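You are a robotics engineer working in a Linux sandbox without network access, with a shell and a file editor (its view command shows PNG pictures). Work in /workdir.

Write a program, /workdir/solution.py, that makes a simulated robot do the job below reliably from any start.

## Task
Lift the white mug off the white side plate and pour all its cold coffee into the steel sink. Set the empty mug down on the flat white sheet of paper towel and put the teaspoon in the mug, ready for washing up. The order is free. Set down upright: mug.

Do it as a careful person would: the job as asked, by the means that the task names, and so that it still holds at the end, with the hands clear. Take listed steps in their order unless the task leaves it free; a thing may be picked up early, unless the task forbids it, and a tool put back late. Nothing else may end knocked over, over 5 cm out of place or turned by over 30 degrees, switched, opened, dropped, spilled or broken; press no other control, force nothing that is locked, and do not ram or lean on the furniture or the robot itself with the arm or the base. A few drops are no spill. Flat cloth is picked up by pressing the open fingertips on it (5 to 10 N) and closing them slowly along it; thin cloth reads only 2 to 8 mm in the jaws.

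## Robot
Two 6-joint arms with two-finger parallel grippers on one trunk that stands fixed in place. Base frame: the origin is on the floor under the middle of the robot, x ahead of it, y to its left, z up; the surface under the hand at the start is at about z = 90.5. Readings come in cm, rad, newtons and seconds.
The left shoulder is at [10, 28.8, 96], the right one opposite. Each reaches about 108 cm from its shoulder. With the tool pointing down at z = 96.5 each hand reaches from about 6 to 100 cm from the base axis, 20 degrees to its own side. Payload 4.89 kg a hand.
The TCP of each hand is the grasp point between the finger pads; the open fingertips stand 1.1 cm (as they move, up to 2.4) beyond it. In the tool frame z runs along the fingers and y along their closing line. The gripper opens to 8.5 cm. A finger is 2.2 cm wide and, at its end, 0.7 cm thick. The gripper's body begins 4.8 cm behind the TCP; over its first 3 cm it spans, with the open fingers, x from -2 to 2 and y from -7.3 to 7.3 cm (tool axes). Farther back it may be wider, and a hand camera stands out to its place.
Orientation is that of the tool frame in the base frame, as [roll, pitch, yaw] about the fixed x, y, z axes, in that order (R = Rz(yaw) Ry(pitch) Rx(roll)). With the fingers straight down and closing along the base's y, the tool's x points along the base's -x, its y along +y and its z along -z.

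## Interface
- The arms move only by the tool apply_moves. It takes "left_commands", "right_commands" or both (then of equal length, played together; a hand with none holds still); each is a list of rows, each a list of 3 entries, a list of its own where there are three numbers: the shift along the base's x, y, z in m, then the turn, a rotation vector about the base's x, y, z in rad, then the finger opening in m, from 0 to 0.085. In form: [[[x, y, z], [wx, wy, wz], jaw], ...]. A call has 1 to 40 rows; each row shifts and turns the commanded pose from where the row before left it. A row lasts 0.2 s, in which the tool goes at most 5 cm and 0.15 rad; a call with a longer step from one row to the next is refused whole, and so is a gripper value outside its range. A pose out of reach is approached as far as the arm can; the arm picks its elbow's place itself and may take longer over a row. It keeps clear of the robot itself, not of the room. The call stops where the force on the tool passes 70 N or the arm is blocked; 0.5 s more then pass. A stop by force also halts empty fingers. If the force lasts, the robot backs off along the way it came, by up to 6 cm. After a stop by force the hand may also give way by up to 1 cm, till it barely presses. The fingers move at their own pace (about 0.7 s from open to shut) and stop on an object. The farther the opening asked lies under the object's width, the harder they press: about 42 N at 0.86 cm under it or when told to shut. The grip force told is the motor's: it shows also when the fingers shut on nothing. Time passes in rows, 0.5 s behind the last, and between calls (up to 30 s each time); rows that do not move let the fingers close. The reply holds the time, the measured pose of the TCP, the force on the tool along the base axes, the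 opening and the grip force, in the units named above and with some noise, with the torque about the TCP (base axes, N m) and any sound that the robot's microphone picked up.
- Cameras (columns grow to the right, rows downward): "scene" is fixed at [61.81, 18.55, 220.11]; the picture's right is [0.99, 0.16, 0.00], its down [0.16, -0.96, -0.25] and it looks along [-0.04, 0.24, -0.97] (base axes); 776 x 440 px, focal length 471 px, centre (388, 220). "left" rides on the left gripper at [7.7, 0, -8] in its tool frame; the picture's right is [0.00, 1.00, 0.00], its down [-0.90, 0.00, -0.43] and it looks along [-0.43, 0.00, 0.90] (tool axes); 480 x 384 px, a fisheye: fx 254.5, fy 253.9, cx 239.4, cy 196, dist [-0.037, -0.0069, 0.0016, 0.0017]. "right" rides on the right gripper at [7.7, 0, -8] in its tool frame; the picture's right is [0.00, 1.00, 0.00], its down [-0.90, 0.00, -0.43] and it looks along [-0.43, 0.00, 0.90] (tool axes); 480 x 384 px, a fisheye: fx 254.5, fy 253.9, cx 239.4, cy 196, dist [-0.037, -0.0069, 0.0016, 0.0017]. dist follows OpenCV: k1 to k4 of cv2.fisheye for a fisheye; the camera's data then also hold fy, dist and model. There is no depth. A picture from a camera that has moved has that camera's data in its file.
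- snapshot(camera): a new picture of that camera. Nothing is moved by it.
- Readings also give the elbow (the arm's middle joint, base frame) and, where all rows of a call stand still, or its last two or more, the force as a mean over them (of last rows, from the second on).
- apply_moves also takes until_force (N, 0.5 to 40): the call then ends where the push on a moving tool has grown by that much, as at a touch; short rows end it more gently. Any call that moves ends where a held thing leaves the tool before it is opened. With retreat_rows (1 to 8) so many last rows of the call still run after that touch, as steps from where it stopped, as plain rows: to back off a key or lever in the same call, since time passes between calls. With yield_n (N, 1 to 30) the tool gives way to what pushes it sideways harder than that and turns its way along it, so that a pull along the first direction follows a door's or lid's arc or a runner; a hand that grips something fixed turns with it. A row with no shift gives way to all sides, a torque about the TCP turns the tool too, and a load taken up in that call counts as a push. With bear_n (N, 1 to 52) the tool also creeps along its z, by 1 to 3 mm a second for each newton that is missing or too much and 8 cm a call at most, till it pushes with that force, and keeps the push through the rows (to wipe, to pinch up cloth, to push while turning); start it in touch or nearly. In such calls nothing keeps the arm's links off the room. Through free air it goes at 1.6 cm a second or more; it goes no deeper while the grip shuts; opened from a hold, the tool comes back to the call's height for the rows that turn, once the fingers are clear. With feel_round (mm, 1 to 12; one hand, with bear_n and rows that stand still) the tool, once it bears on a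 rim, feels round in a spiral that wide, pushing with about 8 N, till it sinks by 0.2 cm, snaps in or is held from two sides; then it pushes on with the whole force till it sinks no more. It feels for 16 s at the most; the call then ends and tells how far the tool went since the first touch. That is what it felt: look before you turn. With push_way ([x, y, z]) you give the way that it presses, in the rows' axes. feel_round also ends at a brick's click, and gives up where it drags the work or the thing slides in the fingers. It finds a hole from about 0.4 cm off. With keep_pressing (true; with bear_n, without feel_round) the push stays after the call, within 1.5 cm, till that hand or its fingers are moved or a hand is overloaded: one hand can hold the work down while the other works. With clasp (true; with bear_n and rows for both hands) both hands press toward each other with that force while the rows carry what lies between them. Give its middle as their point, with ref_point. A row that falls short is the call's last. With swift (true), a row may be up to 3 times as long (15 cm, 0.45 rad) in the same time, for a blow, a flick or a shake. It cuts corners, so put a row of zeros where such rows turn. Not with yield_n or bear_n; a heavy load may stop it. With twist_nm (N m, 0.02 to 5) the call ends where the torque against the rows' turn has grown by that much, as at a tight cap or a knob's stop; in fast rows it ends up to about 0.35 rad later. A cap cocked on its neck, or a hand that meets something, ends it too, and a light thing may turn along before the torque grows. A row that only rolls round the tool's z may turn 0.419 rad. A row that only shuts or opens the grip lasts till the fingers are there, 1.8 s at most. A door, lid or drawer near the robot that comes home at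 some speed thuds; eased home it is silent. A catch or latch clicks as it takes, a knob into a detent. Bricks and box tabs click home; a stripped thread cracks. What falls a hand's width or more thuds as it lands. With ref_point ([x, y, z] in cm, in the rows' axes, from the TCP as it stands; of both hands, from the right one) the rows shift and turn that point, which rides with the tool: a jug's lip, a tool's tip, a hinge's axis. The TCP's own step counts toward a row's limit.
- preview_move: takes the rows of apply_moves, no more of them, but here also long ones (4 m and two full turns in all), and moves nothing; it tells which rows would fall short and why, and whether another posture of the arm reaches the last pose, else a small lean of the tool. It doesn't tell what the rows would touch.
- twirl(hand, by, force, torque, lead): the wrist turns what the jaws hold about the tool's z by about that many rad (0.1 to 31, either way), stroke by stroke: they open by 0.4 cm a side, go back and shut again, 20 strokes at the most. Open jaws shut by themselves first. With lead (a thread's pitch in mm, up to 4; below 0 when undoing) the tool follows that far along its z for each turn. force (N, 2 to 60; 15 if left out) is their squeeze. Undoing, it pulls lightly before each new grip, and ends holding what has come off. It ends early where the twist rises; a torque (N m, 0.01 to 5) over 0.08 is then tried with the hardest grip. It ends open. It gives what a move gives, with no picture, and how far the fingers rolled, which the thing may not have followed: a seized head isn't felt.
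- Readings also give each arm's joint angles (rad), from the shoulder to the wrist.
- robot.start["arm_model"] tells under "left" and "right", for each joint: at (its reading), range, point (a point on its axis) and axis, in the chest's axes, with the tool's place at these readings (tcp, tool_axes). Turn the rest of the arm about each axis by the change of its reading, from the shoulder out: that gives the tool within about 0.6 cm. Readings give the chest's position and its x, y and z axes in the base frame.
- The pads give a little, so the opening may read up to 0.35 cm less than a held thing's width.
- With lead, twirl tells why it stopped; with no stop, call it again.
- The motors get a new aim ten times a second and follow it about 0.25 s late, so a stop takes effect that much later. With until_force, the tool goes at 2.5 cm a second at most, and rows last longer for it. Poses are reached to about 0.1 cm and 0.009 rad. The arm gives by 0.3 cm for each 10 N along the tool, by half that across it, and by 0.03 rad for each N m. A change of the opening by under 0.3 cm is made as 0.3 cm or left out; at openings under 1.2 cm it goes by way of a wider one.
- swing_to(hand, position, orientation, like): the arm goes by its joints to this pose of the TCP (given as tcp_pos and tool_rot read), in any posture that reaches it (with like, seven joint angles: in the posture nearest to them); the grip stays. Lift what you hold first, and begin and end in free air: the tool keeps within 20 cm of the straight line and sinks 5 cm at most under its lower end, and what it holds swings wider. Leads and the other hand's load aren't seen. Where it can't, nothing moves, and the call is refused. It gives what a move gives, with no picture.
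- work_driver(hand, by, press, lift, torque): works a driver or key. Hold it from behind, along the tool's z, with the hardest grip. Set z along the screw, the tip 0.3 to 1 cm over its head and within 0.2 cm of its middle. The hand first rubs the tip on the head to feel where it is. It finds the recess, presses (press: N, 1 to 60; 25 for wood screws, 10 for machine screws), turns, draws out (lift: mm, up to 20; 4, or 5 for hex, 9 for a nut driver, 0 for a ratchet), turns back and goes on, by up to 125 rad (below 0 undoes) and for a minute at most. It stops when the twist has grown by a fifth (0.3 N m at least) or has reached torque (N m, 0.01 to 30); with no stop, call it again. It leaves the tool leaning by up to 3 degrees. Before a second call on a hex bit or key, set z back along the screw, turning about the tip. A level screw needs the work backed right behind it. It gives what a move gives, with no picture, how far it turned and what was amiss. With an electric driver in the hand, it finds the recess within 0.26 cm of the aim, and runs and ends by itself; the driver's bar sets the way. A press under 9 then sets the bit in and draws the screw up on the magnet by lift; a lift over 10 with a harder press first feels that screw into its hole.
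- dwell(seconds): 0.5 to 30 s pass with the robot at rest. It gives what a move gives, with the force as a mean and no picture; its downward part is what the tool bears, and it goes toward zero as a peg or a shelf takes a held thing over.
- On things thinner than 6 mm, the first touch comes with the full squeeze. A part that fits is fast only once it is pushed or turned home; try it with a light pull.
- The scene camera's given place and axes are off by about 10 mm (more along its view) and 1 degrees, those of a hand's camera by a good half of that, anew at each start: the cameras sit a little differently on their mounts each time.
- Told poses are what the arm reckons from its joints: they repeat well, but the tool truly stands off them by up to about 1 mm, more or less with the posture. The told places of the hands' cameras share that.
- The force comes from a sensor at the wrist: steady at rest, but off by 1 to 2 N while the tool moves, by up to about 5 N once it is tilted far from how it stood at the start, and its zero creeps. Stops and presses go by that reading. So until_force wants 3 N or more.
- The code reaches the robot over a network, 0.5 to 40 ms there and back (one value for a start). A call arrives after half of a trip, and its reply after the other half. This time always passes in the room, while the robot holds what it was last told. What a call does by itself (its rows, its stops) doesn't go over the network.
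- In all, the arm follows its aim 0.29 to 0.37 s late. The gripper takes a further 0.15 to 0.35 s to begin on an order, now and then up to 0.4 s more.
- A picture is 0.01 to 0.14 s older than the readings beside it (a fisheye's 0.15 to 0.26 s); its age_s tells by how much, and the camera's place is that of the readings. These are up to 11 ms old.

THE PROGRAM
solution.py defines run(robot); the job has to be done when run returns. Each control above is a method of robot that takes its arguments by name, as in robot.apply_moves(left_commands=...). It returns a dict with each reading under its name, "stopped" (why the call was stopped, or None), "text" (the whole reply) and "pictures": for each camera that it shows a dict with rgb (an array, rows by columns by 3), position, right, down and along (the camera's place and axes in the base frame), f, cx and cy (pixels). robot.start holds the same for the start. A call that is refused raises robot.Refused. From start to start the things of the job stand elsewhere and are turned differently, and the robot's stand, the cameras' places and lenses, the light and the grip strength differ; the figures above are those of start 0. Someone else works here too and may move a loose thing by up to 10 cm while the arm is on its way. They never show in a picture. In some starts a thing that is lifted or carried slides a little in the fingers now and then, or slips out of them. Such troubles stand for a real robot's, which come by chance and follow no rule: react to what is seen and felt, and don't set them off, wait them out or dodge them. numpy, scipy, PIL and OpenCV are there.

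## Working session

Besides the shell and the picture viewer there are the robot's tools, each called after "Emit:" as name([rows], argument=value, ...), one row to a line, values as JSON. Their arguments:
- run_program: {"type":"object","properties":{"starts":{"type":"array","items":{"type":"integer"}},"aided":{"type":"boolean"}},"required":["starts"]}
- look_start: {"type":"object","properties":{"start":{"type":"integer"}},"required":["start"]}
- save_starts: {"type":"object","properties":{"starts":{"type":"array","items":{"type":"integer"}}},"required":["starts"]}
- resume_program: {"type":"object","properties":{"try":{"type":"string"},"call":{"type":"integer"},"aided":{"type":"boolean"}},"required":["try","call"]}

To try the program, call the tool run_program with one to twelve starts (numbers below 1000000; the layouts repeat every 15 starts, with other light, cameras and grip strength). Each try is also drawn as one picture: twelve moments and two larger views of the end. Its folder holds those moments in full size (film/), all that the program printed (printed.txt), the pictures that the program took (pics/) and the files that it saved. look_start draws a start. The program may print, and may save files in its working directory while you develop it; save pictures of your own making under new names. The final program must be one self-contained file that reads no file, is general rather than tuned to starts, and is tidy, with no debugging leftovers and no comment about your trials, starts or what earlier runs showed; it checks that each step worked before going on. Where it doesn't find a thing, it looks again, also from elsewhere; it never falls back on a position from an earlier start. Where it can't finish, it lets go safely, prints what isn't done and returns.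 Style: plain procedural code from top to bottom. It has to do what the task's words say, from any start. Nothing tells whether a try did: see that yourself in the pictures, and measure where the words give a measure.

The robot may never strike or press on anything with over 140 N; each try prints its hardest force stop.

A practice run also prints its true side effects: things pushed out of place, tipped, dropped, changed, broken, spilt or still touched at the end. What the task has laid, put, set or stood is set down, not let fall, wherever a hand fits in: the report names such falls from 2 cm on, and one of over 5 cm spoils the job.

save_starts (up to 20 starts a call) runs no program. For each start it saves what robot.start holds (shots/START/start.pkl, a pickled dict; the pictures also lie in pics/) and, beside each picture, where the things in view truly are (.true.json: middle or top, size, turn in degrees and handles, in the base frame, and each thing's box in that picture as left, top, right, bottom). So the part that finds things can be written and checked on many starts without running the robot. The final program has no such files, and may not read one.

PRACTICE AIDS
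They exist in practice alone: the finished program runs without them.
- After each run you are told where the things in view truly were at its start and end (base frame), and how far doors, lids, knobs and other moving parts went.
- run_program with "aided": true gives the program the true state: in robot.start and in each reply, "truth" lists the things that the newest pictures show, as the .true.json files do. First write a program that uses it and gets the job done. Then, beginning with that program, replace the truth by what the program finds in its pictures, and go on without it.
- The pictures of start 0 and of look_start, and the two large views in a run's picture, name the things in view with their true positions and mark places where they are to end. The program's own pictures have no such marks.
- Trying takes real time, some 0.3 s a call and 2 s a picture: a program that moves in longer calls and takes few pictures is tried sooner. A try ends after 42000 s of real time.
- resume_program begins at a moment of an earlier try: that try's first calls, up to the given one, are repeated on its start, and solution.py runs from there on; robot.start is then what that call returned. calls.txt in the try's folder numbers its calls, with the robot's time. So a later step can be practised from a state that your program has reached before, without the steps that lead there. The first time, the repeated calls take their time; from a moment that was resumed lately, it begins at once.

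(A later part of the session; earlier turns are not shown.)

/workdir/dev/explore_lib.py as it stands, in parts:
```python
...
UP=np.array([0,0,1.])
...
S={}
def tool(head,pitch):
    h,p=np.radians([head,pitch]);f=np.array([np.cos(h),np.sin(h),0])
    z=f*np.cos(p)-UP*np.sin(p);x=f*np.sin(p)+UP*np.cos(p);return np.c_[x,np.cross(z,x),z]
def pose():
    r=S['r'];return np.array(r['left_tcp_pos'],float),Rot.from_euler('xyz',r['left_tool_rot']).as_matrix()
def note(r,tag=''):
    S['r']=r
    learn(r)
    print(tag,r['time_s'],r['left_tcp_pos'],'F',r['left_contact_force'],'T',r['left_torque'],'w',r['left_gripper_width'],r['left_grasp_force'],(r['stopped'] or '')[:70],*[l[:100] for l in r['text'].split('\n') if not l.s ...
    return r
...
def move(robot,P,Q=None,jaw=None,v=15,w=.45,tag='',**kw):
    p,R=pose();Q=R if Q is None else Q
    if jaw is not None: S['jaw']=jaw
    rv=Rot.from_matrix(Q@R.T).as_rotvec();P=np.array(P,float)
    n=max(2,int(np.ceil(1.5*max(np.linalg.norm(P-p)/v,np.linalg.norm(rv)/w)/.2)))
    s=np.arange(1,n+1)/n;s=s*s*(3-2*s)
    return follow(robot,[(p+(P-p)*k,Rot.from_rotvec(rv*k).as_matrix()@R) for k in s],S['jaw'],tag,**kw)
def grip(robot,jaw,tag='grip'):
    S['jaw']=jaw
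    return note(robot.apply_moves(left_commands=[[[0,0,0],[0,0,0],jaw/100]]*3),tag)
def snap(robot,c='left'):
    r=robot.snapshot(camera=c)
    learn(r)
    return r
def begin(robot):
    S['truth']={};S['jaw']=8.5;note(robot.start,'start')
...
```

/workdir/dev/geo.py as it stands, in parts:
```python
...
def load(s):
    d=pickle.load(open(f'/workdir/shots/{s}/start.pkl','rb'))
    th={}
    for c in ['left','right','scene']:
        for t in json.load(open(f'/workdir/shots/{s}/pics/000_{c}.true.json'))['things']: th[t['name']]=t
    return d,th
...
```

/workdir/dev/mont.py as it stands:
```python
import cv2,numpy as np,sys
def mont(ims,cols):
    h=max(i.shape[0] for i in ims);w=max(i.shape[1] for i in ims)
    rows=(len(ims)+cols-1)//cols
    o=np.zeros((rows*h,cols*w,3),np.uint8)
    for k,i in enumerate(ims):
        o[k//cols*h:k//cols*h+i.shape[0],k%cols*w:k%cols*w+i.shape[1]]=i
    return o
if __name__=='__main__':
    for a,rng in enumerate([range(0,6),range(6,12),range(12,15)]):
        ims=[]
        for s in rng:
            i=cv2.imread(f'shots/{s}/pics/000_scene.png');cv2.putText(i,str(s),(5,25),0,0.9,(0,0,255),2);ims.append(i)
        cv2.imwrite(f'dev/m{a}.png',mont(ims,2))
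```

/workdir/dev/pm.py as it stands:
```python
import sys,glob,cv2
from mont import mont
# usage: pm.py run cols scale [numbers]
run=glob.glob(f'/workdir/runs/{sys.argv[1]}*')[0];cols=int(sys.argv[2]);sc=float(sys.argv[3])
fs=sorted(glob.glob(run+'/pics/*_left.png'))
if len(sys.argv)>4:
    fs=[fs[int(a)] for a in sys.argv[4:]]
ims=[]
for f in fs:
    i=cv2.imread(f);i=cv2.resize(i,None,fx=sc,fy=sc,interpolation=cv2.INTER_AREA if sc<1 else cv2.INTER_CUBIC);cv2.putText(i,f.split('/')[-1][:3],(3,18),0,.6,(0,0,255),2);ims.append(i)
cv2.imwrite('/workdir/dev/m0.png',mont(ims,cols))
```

View /workdir/dev/m0.png

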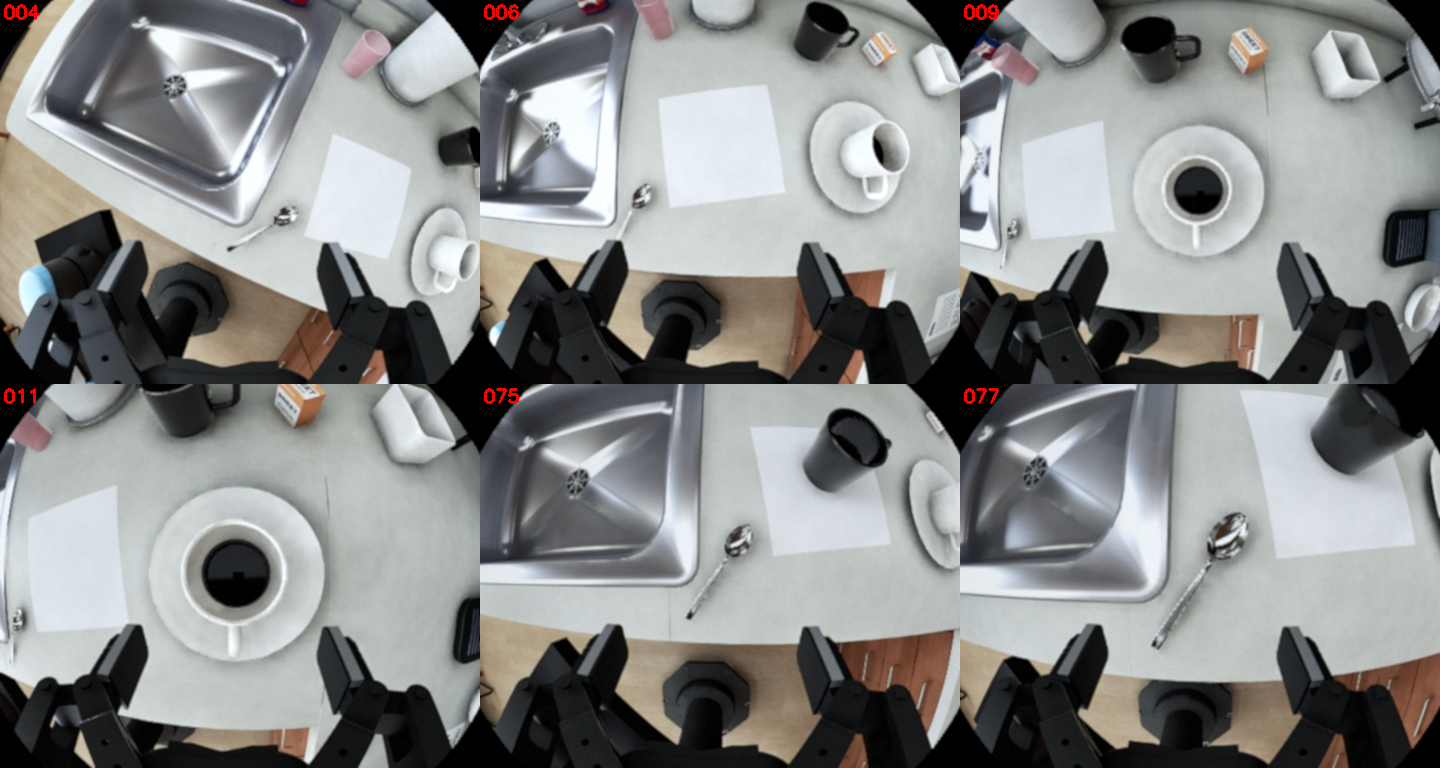

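Emit:
run_program(starts=[0], aided=true)

```text
start 0: the program ran to its end; ended at 106 s after 65 calls; force stops 0; side effects: none; picture: runs/003_start0/film.png
truly, at the start (base frame, cm): mug middle [85.7, 19.2, 96.4], turned -135.0 degrees; kitchen sink middle [45.3, 82.1, 70.8], turned -45.0 degrees; paper towel middle [70.7, 38.9, 90.5], its own corners [[68.8, 52.2, 90.5], [57.4, 37.0, 90.5], [72.6, 25.6, 90.5], [84.0, 40.8, 90.5]], 100% lying open; teaspoon middle [50.8, 40.7, 91.2], turned 11.0 degrees; copier copy key middle [41.0, -48.1, 110.2], slid to -0.0 (shut 0.0, open 0.2); copier scan key middle [37.9, -51.3, 110.2], slid to -0.0 (shut 0.0, open 0.2); copier clean key middle [40.2, -47.3, 107.0], slid to -0.0 (shut 0.0, open 0.2); copier stop key middle [37.0, -50.5, 107.0], slid to -0.0 (shut 0.0, open 0.2); copier lid middle [61.5, -56.4, 116.4], turned to -0.0 degrees (shut 0.0, open 43.0); copier ink door middle [30.9, -57.6, 100.9], turned to 0.0 degrees (shut 0.0, open 105.0); copier middle [57.2, -58.6, 101.9], turned -135.0 degrees; ink cartridge middle [35.7, -62.6, 100.3], turned -135.0 degrees; copier paper drawer middle [53.5, -54.9, 93.3], slid to 0.0 (shut 0.0, open 28.0); paper stack middle [56.6, -58.0, 92.9], turned -135.0 degrees
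truly, at the end (base frame, cm): mug middle [69.5, 37.6, 95.8], turned -135.0 degrees; kitchen sink middle [45.3, 82.1, 70.8], turned -45.0 degrees; paper towel middle [70.7, 38.9, 90.5], its own corners [[68.8, 52.2, 90.5], [57.4, 37.0, 90.5], [72.6, 25.6, 90.5], [84.0, 40.8, 90.5]], 100% lying open; teaspoon middle [50.8, 40.7, 91.2], turned 11.0 degrees; copier copy key middle [41.0, -48.1, 110.2], slid to -0.0 (shut 0.0, open 0.2); copier scan key middle [37.9, -51.3, 110.2], slid to -0.0 (shut 0.0, open 0.2); copier clean key middle [40.2, -47.3, 107.0], slid to -0.0 (shut 0.0, open 0.2); copier stop key middle [37.0, -50.5, 107.0], slid to -0.0 (shut 0.0, open 0.2); copier lid middle [61.5, -56.4, 116.4], turned to -0.0 degrees (shut 0.0, open 43.0); copier ink door middle [30.9, -57.6, 100.9], turned to 0.0 degrees (shut 0.0, open 105.0); copier middle [57.2, -58.6, 101.9], turned -135.0 degrees; ink cartridge middle [35.7, -62.6, 100.3], turned -135.0 degrees; copier paper drawer middle [53.5, -54.9, 93.3], slid to 0.0 (shut 0.0, open 28.0); tumbler middle [79.2, 63.7, 96.3], turned -135.0 degrees; side plate middle [87.0, 20.5, 91.5], turned -135.0 degrees
truly, parts that move: copier copy key slides from 0 (shut) to 2 (open) mm: -0 at the start, -0 to -0 on the way, -0 at the end; copier scan key slides from 0 (shut) to 2 (open) mm: -0 at the start, -0 to -0 on the way, -0 at the end; copier clean key slides from 0 (shut) to 2 (open) mm: -0 at the start, -0 to -0 on the way, -0 at the end; copier stop key slides from 0 (shut) to 2 (open) mm: -0 at the start, -0 to -0 on the way, -0 at the end; copier lid turns from 0 (shut) to 43 (open) degrees: -0 at the start, -0 to -0 on the way, -0 at the end; copier ink door turns from 0 (shut) to 105 (open) degrees: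 0 at the start, 0 to 0 on the way, 0 at the end; copier paper drawer slides from 0 (shut) to 280 (open) mm: 0 at the start, 0 to 0 on the way, 0 at the end; kitchen sink faucet lever turns from 0 (shut) to 28 (open) degrees: -0 at the start, -0 to -0 on the way, -0 at the end
.15, -0.06, 0.03] w 7.72 41.6 
 32.5 [87.02, 20.59, 108.77] F [1.2, 1.2, -6.5] T [0.14, -0.07, 0.01] w 7.72 41.3 
sink 41.0 [48.29, 68.3, 108.56] F [0.3, 0.9, -1.9] T [-0.15, -0.16, 0.12] w 7.72 41.7 
tilt20 43.7 [48.59, 68.05, 106.05] F [-0.1, 0.4, -3.0] T [-0.02, -0.03, 0.05] w 7.72 41.3 
dw 45.2 [48.58, 68.05, 106.05] F [-0.1, 0.5, -2.8] T [-0.03, -0.05, 0.06] w 7.72 41.5 
tilt40 47.9 [48.55, 68.05, 103.57] F [0.0, 0.1, -4.3] T [0.12, 0.07, 0.01] w 7.72 41.6 
dw 49.4 [48.55, 68.06, 103.56] F [-0.1, -0.1, -4.5] T [0.15, 0.05, 0.01] w 7.72 41.7 
tilt60 52.1 [48.04, 68.45, 100.96] F [0.2, 0.1, -4.4] T [0.11, 0.13, 0.01] w 7.72 41.2 
dw 53.7 [48.06, 68.42, 100.91] F [0.1, 0.4, -4.5] T [0.06, 0.14, 0.0] w 7.72 41.6 
tilt80 56.3 [47.24, 69.16, 102.03] F [0.9, 0.9, -4.0] T [-0.01, 0.23, -0.12] w 7.72 41.1 
dw 57.9 [47.24, 69.18, 102.03] F [0.8, 0.4, -4.0] T [0.03, 0.22, -0.09] w 7.72 41.3 
tilt100 60.6 [46.22, 69.99, 102.68] F [0.9, 1.6, -3.3] T [-0.06, 0.2, -0.23] w 7.72 41.0 
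dw 62.1 [46.23, 69.98, 102.67] F [0.7, 1.6, -3.5] T [-0.09, 0.17, -0.23] w 7.72 41.1 
tilt115 64.8 [45.29, 70.73, 102.81] F [1.6, 1.7, -2.7] T [0.01, 0.26, -0.33] w 7.72 41.1 
dw 66.3 [45.31, 70.72, 102.82] F [1.4, 2.0, -3.1] T [-0.03, 0.21, -0.35] w 7.72 41.3 
dw 69.9 [45.31, 70.72, 102.82] F [1.9, 1.7, -2.7] T [0.02, 0.26, -0.36] w 7.72 41.7 
back 76.6 [48.33, 68.24, 108.63] F [-0.1, 0.9, -1.4] T [-0.11, -0.17, 0.07] w 7.72 41.0 
dw 78.1 [48.33, 68.26, 108.62] F [-0.5, 1.0, -1.2] T [-0.14, -0.24, 0.04] w 7.72 40.8 
towel 84.4 [70.62, 38.94, 104.49] F [1.4, 1.7, -4.2] T [0.03, 0.06, 0.02] w 7.72 41.6 
dw 85.9 [70.66, 38.96, 104.48] F [1.4, 1.6, -4.7] T [0.09, 0.01, 0.02] w 7.72 41.4 
towel 87.0 [70.63, 38.91, 102.48] F [1.6, 1.6, -4.7] T [0.08, 0.03, 0.06] w 7.72 41.5 
down 91.2 [70.71, 38.87, 99.25] F [1.2, 1.4, -4.3] T [0.06, 0.0, 0.02] w 7.72 41.4 stopped in row 18 (left hand): the force on the tool changed by as muc
dw 92.7 [70.72, 38.87, 99.28] F [1.0, 0.9, -4.5] T [0.15, -0.04, 0.05] w 7.72 41.4 
grip 94.4 [70.71, 38.87, 99.27] F [1.2, 1.2, -2.1] T [0.15, -0.05, 0.04] w 8.52 0.1 
 97.5 [65.71, 33.89, 102.24] F [1.6, 1.8, -1.8] T [0.03, 0.04, 0.01] w 8.52 0.1 
 99.4 [67.86, 36.14, 111.25] F [0.9, 0.8, -1.7] T [0.05, 0.01, 0.05] w 8.52 0.0 
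 102.1 [48.01, 37.8, 111.16] F [1.1, 0.5, -1.3] T [0.08, 0.06, 0.05] w 8.52 0.1 
 104.0 [48.67, 38.57, 101.25] F [1.2, 0.6, -1.2] T [0.04, 0.07, 0.05] w 8.52 0.1 
 105.5 [48.68, 38.58, 95.17] F [0.7, 0.6, -1.4] T [0.05, -0.01, 0.03] w 8.52 0.0
```

```bash
cd /workdir/dev; python3 pm.py 003 4 0.8 5 6 7 8 9 10 11 12 13 14 15 16 17 18 19 20 21 22 23 25; head -14 ../runs/003*/printed.txt
```

```text
start 0.0 [31.23, 35.68, 132.43] F [0.0, 0.0, 0.0] T [0.0, 0.0, 0.0] w 8.52 0.0 
a 4.9 [50.02, 35.01, 121.97] F [0.0, -0.1, 0.0] T [0.01, -0.01, 0.03] w 8.52 0.1 
b 8.2 [48.05, 44.52, 122.53] F [0.7, 0.4, -0.9] T [0.1, 0.04, 0.05] w 8.52 0.1 
dict_keys(['stopped', 'text', 'taken', 'truth', 'pictures']) taken
c 11.1 [62.2, 30.42, 120.46] F [0.8, 0.6, -1.9] T [0.06, 0.02, 0.03] w 8.52 0.1 
d 14.4 [84.26, 17.8, 119.64] F [0.8, 0.8, -1.7] T [0.01, 0.02, 0.04] w 8.52 0.1 
d 16.3 [84.31, 17.75, 109.65] F [1.0, 0.2, -1.2] T [0.09, 0.08, 0.07] w 8.52 0.0 
e 18.2 [81.37, 14.93, 105.63] F [1.7, 1.5, -1.4] T [0.07, 0.1, 0.06] w 8.52 0.0 
e 19.7 [82.82, 16.29, 99.71] F [1.5, 1.3, -1.9] T [0.11, -0.01, 0.06] w 8.52 0.0 
f 23.2 [87.11, 20.61, 99.69] F [1.5, 0.9, -2.1] T [0.13, -0.01, 0.09] w 8.52 0.2 
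dw 24.8 [87.11, 20.6, 99.71] F [1.0, 0.9, -2.2] T [0.14, -0.07, 0.05] w 8.52 0.0 
grip 27.1 [87.11, 20.61, 99.73] F [2.2, 1.2, -1.6] T [0.2, -0.02, 0.07] w 7.72 41.4 
lift 29.4 [87.12, 20.6, 104.63] F [1.1, 1.0, -6.5] T [0.17, -0.08, 0.02] w 7.72 42.5 
dw 31.0 [87.12, 20.59, 104.61] F [1.3, 1.1, -6.4] T [0.15, -0.06, 0.03] w 7.72 41.6 Traceback (most recent call last):
  File "/workdir/dev/pm.py", line 7, in <module>
    fs=[fs[int(a)] for a in sys.argv[4:]]
        ~~^^^^^^^^
IndexError: list index out of range
```

View /workdir/dev/m0.png

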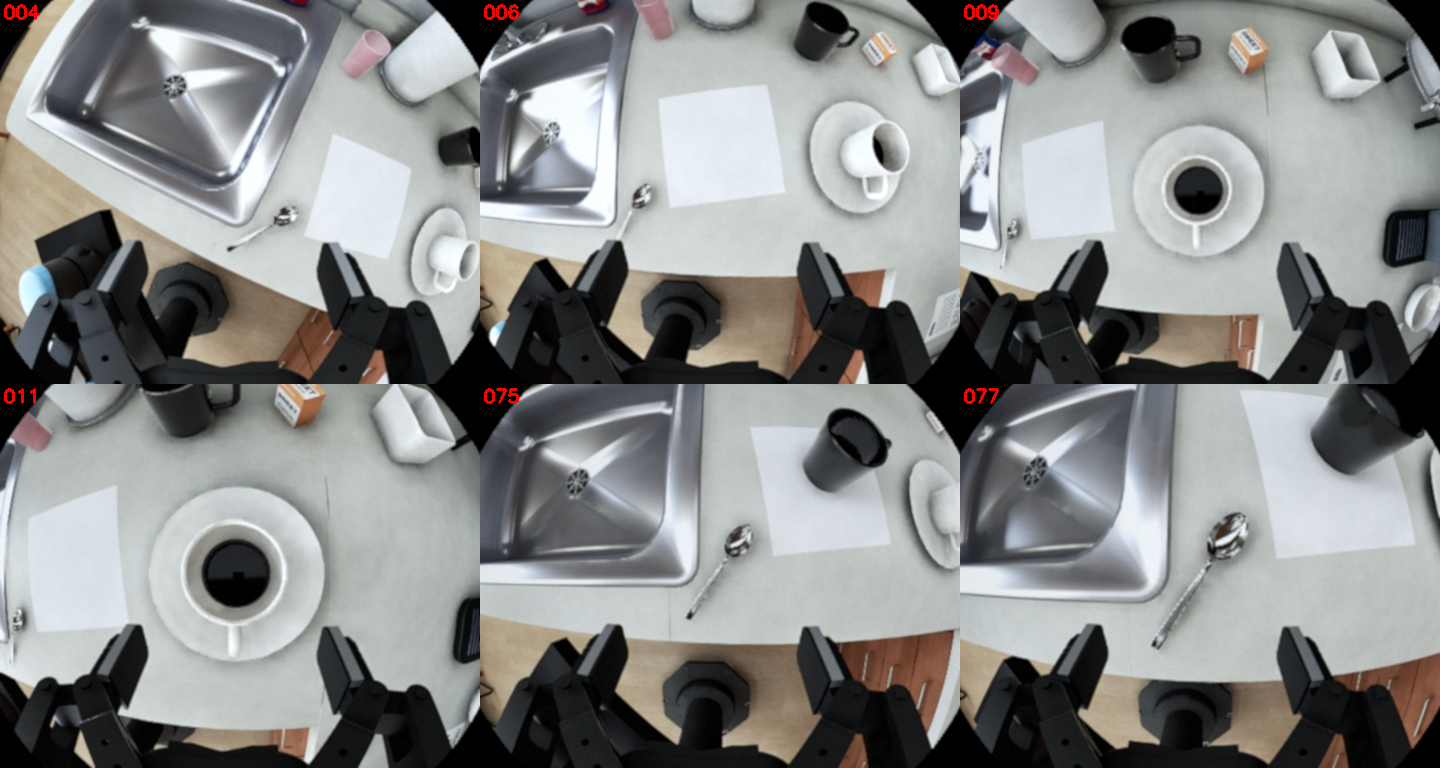

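```bash
cd /workdir/dev; python3 pm.py 003 4 0.8 5 6 7 9 10 12 13 14 15 16 17 18 19 20 21 24
```

```text
(no output)
```

View /workdir/dev/m0.png

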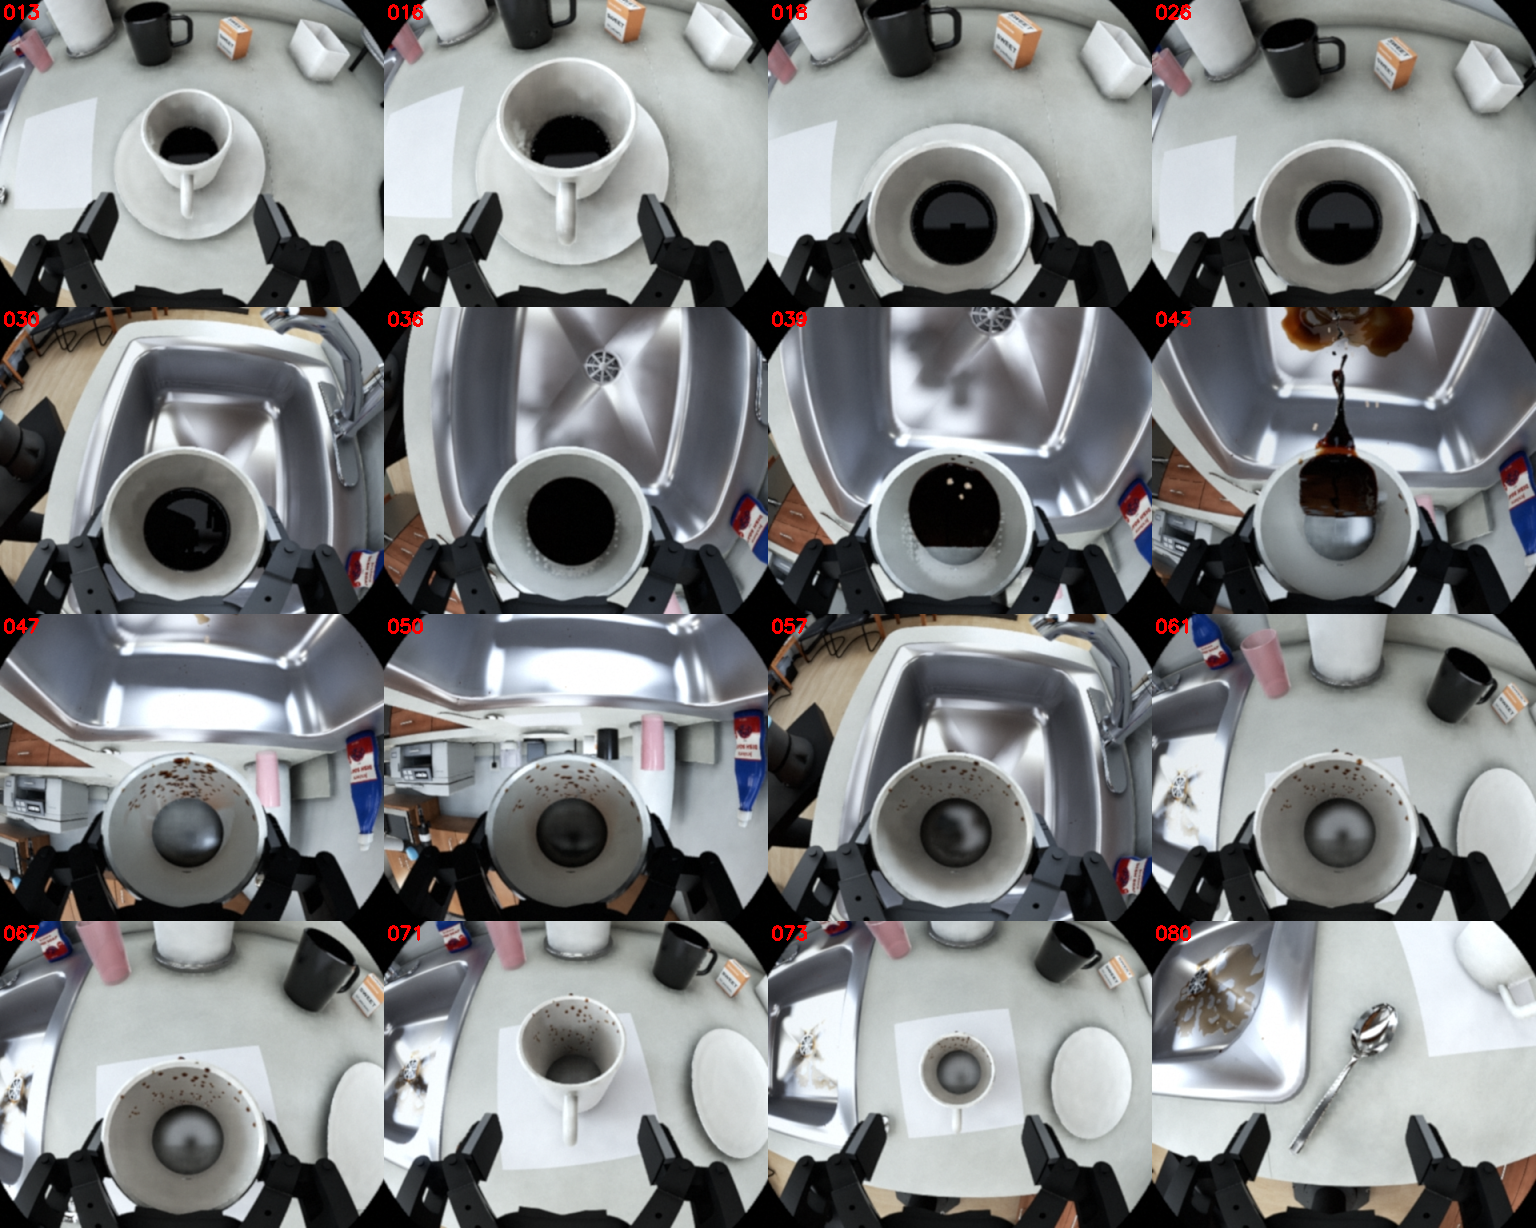

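```bash
cd /workdir; tail -8 runs/003*/calls.txt | cut -c1-150
cat dev/explore_lib.py > solution.py; cat >> solution.py <<'E'
def run(robot):
    begin(robot);snap(robot,'scene');T=S['truth']
    sp=np.array(T['teaspoon']['centre']);y=T['teaspoon']['yaw'];s=np.array([np.cos(np.radians(y)),np.sin(np.radians(y)),0])
    mug=np.array([70.85,38.95,101.1])
    move(robot,sp+UP*12,tool(45,90))
    R=tool(100,90);move(robot,sp+UP*12,R)
    n=np.cross(UP,s)
    move(robot,sp+UP*12,tool(y+90,130));move(robot,sp+UP*4.5+n*5,tool(y+90,130));snap(robot)
    move(robot,sp+UP*12,tool(y+90,90))
    R=tool(y+180,90);g=sp-s*5.6;g[2]=90.5
    move(robot,g+UP*12,R);snap(robot)
    move(robot,g+UP*5,R,jaw=2.6);snap(robot);note(robot.dwell(seconds=.6),'dw')
    move(robot,g+UP*3.3,R)
    move(robot,g+UP*1.5,R,v=1,until_force=4,tag='touch');note(robot.dwell(seconds=.6),'dw');snap(robot)
    p,_=pose();move(robot,p+UP*.12,R);note(robot.dwell(seconds=.6),'dw')
    grip(robot,0);snap(robot)
    move(robot,g+UP*22,R);snap(robot)
    move(robot,g+UP*27,tool(100,90));snap(robot,'scene')
    H=tool(45,10);d=-H[:,0]
    tip=mug+UP*2
    move(robot,tip-d*12.6-H[:,2]*2.2,H);snap(robot);snap(robot,'scene')
    H=tool(45,22);d=-H[:,0];tip=mug-UP*6.5-V*1.5
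    move(robot,tip-d*12.6-H[:,2]*2.2,H,v=4,until_force=4,tag='in');snap(robot)
    tip=mug-UP*11-V*2
    move(robot,tip-d*12.6-H[:,2]*2.2,H,v=1.5,until_force=3,tag='in');snap(robot);note(robot.dwell(seconds=.6),'dw')
    grip(robot,3);snap(robot)
    p,_=pose();move(robot,p+UP*5-V*4);snap(robot)
    move(robot,mug-V*4+UP*10,tool(45,65),jaw=8.5);snap(robot);print(T['teaspoon'])
E
```

```text
58 99.4 s apply_moves
59 99.4 s snapshot
60 102.1 s apply_moves
61 102.1 s snapshot
62 104.0 s apply_moves
63 104.0 s snapshot
64 105.5 s apply_moves
65 105.5 s snapshot
```

Emit:
resume_program(try="003_start0", call=60, aided=true)

```text
start 0: the program ran to its end; ended at 166 s after 38 calls; force stops 0; side effects: none; picture: runs/004_start0/film.png
truly, at the start (base frame, cm): mug middle [85.7, 19.2, 96.4], turned -135.0 degrees; kitchen sink middle [45.3, 82.1, 70.8], turned -45.0 degrees; paper towel middle [70.7, 38.9, 90.5], its own corners [[68.8, 52.2, 90.5], [57.4, 37.0, 90.5], [72.6, 25.6, 90.5], [84.0, 40.8, 90.5]], 100% lying open; teaspoon middle [50.8, 40.7, 91.2], turned 11.0 degrees; copier copy key middle [41.0, -48.1, 110.2], slid to -0.0 (shut 0.0, open 0.2); copier scan key middle [37.9, -51.3, 110.2], slid to -0.0 (shut 0.0, open 0.2); copier clean key middle [40.2, -47.3, 107.0], slid to -0.0 (shut 0.0, open 0.2); copier stop key middle [37.0, -50.5, 107.0], slid to -0.0 (shut 0.0, open 0.2); copier lid middle [61.5, -56.4, 116.4], turned to -0.0 degrees (shut 0.0, open 43.0); copier ink door middle [30.9, -57.6, 100.9], turned to 0.0 degrees (shut 0.0, open 105.0); copier middle [57.2, -58.6, 101.9], turned -135.0 degrees; ink cartridge middle [35.7, -62.6, 100.3], turned -135.0 degrees; copier paper drawer middle [53.5, -54.9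, 93.3], slid to 0.0 (shut 0.0, open 28.0); paper stack middle [56.6, -58.0, 92.9], turned -135.0 degrees
truly, at the end (base frame, cm): mug middle [69.5, 37.6, 95.8], turned -135.0 degrees; kitchen sink middle [45.3, 82.1, 70.8], turned -45.0 degrees; paper towel middle [70.7, 38.9, 90.5], its own corners [[68.8, 52.2, 90.5], [57.4, 37.0, 90.5], [72.6, 25.6, 90.5], [84.0, 40.8, 90.5]], 100% lying open; teaspoon middle [51.0, 40.7, 91.2], turned 12.0 degrees; copier copy key middle [41.0, -48.1, 110.2], slid to -0.0 (shut 0.0, open 0.2); copier scan key middle [37.9, -51.3, 110.2], slid to -0.0 (shut 0.0, open 0.2); copier clean key middle [40.2, -47.3, 107.0], slid to -0.0 (shut 0.0, open 0.2); copier stop key middle [37.0, -50.5, 107.0], slid to -0.0 (shut 0.0, open 0.2); copier lid middle [61.5, -56.4, 116.4], turned to -0.0 degrees (shut 0.0, open 43.0); side plate middle [87.0, 20.5, 91.5], turned -135.0 degrees; copier ink door middle [30.9, -57.6, 100.9], turned to 0.0 degrees (shut 0.0, open 105.0); copier middle [57.2, -58.6, 101.9], turned -135.0 degrees; tumbler middle [79.2, 63.7, 96.3], turned -135.0 degrees; paper towel roll middle [92.1, 59.6, 105.7], turned -135.0 degrees; mug middle [98.9, 39.7, 95.8], turned -45.0 degrees; paper towel stand middle [92.1, 59.6, 108.8], turned -135.0 degrees
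truly, parts that move: copier copy key slides from 0 (shut) to 2 (open) mm: -0 at the start, -0 to -0 on the way, -0 at the end; copier scan key slides from 0 (shut) to 2 (open) mm: -0 at the start, -0 to -0 on the way, -0 at the end; copier clean key slides from 0 (shut) to 2 (open) mm: -0 at the start, -0 to -0 on the way, -0 at the end; copier stop key slides from 0 (shut) to 2 (open) mm: -0 at the start, -0 to -0 on the way, -0 at the end; copier lid turns from 0 (shut) to 43 (open) degrees: -0 at the start, -0 to -0 on the way, -0 at the end; copier ink door turns from 0 (shut) to 105 (open) degrees: 0 at the start, 0 to 0 on the way, 0 at the end; copier paper drawer slides from 0 (shut) to 280 (open) mm: 0 at the start, 0 to 0 on the way, 0 at the end; kitchen sink faucet lever turns from 0 (shut) to 28 (open) degrees: -0 at the start, -0 to -0 on the way, -0 at the end
start 102.1 [48.03, 37.79, 111.18] F [1.1, 0.5, -1.3] T [0.08, 0.06, 0.05] w 8.52 0.1 
 104.4 [50.77, 40.7, 103.2] F [0.4, 0.1, 0.1] T [-0.01, 0.02, 0.04] w 8.52 0.1 
 108.3 [50.74, 40.68, 103.2] F [0.0, 0.2, 0.3] T [0.0, -0.01, 0.0] w 8.52 0.0 
 111.4 [50.84, 40.79, 103.19] F [0.4, 0.3, 1.1] T [0.04, 0.11, -0.07] w 8.52 0.1 
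 113.1 [49.81, 45.59, 95.67] F [0.0, 0.4, 1.1] T [0.04, 0.06, -0.02] w 8.52 0.1 
 116.2 [50.82, 40.64, 103.2] F [0.3, 0.6, 0.0] T [-0.08, 0.03, 0.01] w 8.52 0.0 
 122.2 [45.28, 39.67, 102.49] F [0.1, 0.3, 0.0] T [0.0, -0.01, -0.01] w 8.52 0.1 
 124.4 [45.35, 39.58, 95.52] F [0.0, -0.1, 0.5] T [0.03, 0.0, 0.01] w 2.56 0.2 
dw 125.6 [45.35, 39.58, 95.52] F [-0.1, -0.2, 0.5] T [0.06, -0.03, 0.01] w 2.56 0.0 
 126.7 [45.25, 39.67, 93.81] F [-0.3, 0.0, 0.5] T [0.03, -0.07, 0.02] w 2.56 0.0 
touch 129.1 [45.3, 39.66, 92.86] F [-0.3, 0.2, 1.2] T [-0.03, -0.08, 0.05] w 2.56 0.0 stopped in row 10 (left hand): the force on the tool changed by as muc
dw 130.2 [45.29, 39.66, 92.86] F [0.2, 0.2, 0.7] T [-0.01, 0.02, 0.04] w 2.56 0.1 
 131.3 [45.33, 39.67, 92.94] F [0.1, 0.2, 0.5] T [-0.01, -0.02, 0.03] w 2.56 0.0 
dw 132.4 [45.34, 39.67, 92.95] F [0.0, -0.1, 0.2] T [0.03, -0.04, 0.03] w 2.56 0.0 
grip 134.3 [45.34, 39.67, 93.15] F [-0.4, -0.4, 5.4] T [0.04, -0.04, 0.03] w 0.0 32.0 
 135.5 [45.34, 39.64, 96.72] F [-0.1, -0.1, -0.6] T [0.04, -0.01, -0.02] w 0.0 33.4 stopped in row 3 (left hand): the held thing left the tool; the comman
 141.6 [45.32, 39.64, 117.52] F [0.4, 0.1, -0.1] T [0.0, 0.05, 0.0] w 0.0 33.5 
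 147.9 [70.94, 38.96, 115.84] F [2.2, 2.7, -1.0] T [0.18, -0.01, 0.01] w 0.0 33.3 
in 152.8 [71.6, 39.85, 107.11] F [1.7, 2.1, -1.4] T [0.16, -0.04, 0.04] w 0.0 33.1 
in 158.1 [71.37, 39.37, 102.66] F [2.0, 2.5, -1.2] T [0.11, 0.01, 0.03] w 0.0 33.4 
dw 159.2 [71.37, 39.37, 102.68] F [2.1, 2.3, -1.5] T [0.14, 0.0, 0.05] w 0.0 33.8 
grip 161.1 [71.36, 39.38, 102.68] F [2.4, 2.4, -1.2] T [0.11, 0.02, 0.06] w 3.0 0.0 
 162.6 [68.51, 36.52, 107.66] F [2.2, 2.6, -1.9] T [0.18, -0.04, 0.02] w 3.0 0.1 
 165.9 [68.09, 36.16, 111.12] F [0.8, 0.7, -1.7] T [0.05, 0.01, 0.01] w 8.52 0.0 
{'name': 'teaspoon', 'centre': [51.0, 40.7, 91.2], 'size': [14.0, 2.9, 1.4], 'yaw': 12.0, 'tilt': 3, 'foot_top_z': [90.4, 92.0], 'handles': [[49.1, 40.3, 91.2]]}
```

```bash
cd /workdir/dev; ls ../runs/004*/pics | grep png; python3 pm.py 004 3 1 -12 -11 -10 -9 -8 -7
```

```text
076_scene.png
082_left.png
086_left.png
089_left.png
094_left.png
099_left.png
101_left.png
104_scene.png
106_left.png
107_scene.png
109_left.png
112_left.png
115_left.png
117_left.png
119_left.png
```

View /workdir/dev/m0.png

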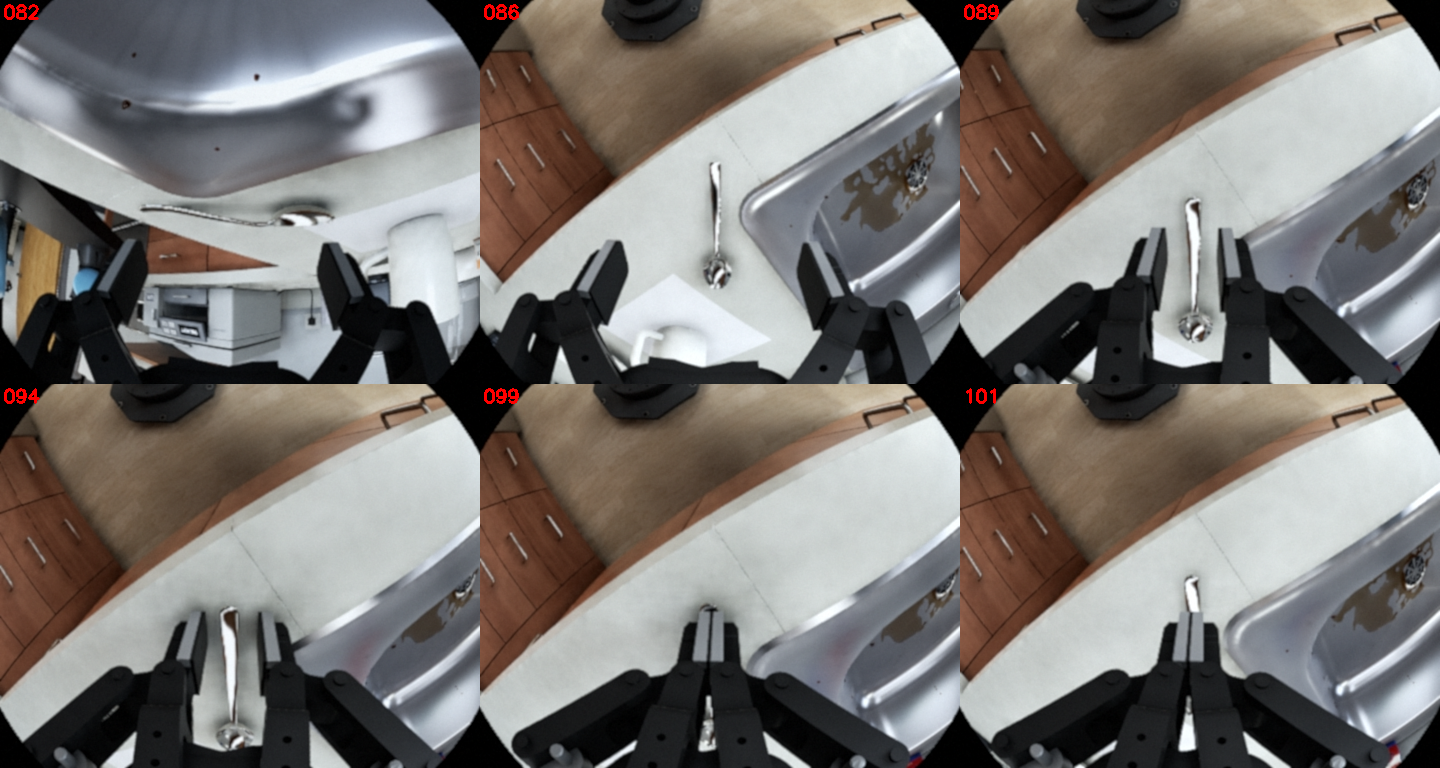

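```bash
cd /workdir/dev; cat > cam.py <<'E'
import json,glob,cv2,numpy as np
def loadpic(f):
    p=json.load(open(f[:-4]+'.json'))
    for k in ('position','right','down','along'): p[k]=np.array(p[k],float)
    p['rgb']=cv2.imread(f)[:,:,::-1].copy();return p
def project(p,P):
    d=np.asarray(P)-p['position'];x,y,z=d@p['right'],d@p['down'],d@p['along']
    if 'dist' in p:
        r=np.maximum(np.hypot(x,y),1e-9);t=np.arctan2(r,z);k=p['dist'];s=t*(1+k[0]*t**2+k[1]*t**4+k[2]*t**6+k[3]*t**8)/r
    else: s=1/z
    return np.stack([p['cx']+p['f']*x*s,p['cy']+p.get('fy',p['f'])*y*s],-1)
def plane(p,o,a,b,ra,rb,step):
    A,B=np.meshgrid(np.arange(*ra,step),np.arange(*rb,step));px=project(p,np.array(o)+A[...,None]*a+B[...,None]*b).astype(np.float32)
    return cv2.remap(p['rgb'],px[...,0],px[...,1],cv2.INTER_CUBIC)
E
python3 - <<'E'
from cam import *
y=np.radians(11);s=np.array([np.cos(y),np.sin(y),0]);n=np.array([-s[1],s[0],0]);up=np.array([0,0,1.])
a=plane(loadpic('../runs/004_start0/pics/082_left.png'),[50.8,40.7,90.5],s,-up,(-8,8),(-3,1.5),.0125)
b=plane(loadpic('../runs/003_start0/pics/'+sorted(glob.glob('../runs/003_start0/pics/*left.png'))[-1].split('/')[-1]),[50.8,40.7,91.1],s,n,(-8,8),(-2.5,2.5),.0125)
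o=np.vstack([a,b])[:,:,::-1].copy()
for i in range(0,1280,80):
    for j in range(0,o.shape[0],40): cv2.circle(o,(i,j),2,(0,0,255),-1)
cv2.imwrite('m0.png',o)
E
```

```text
(no output)
```

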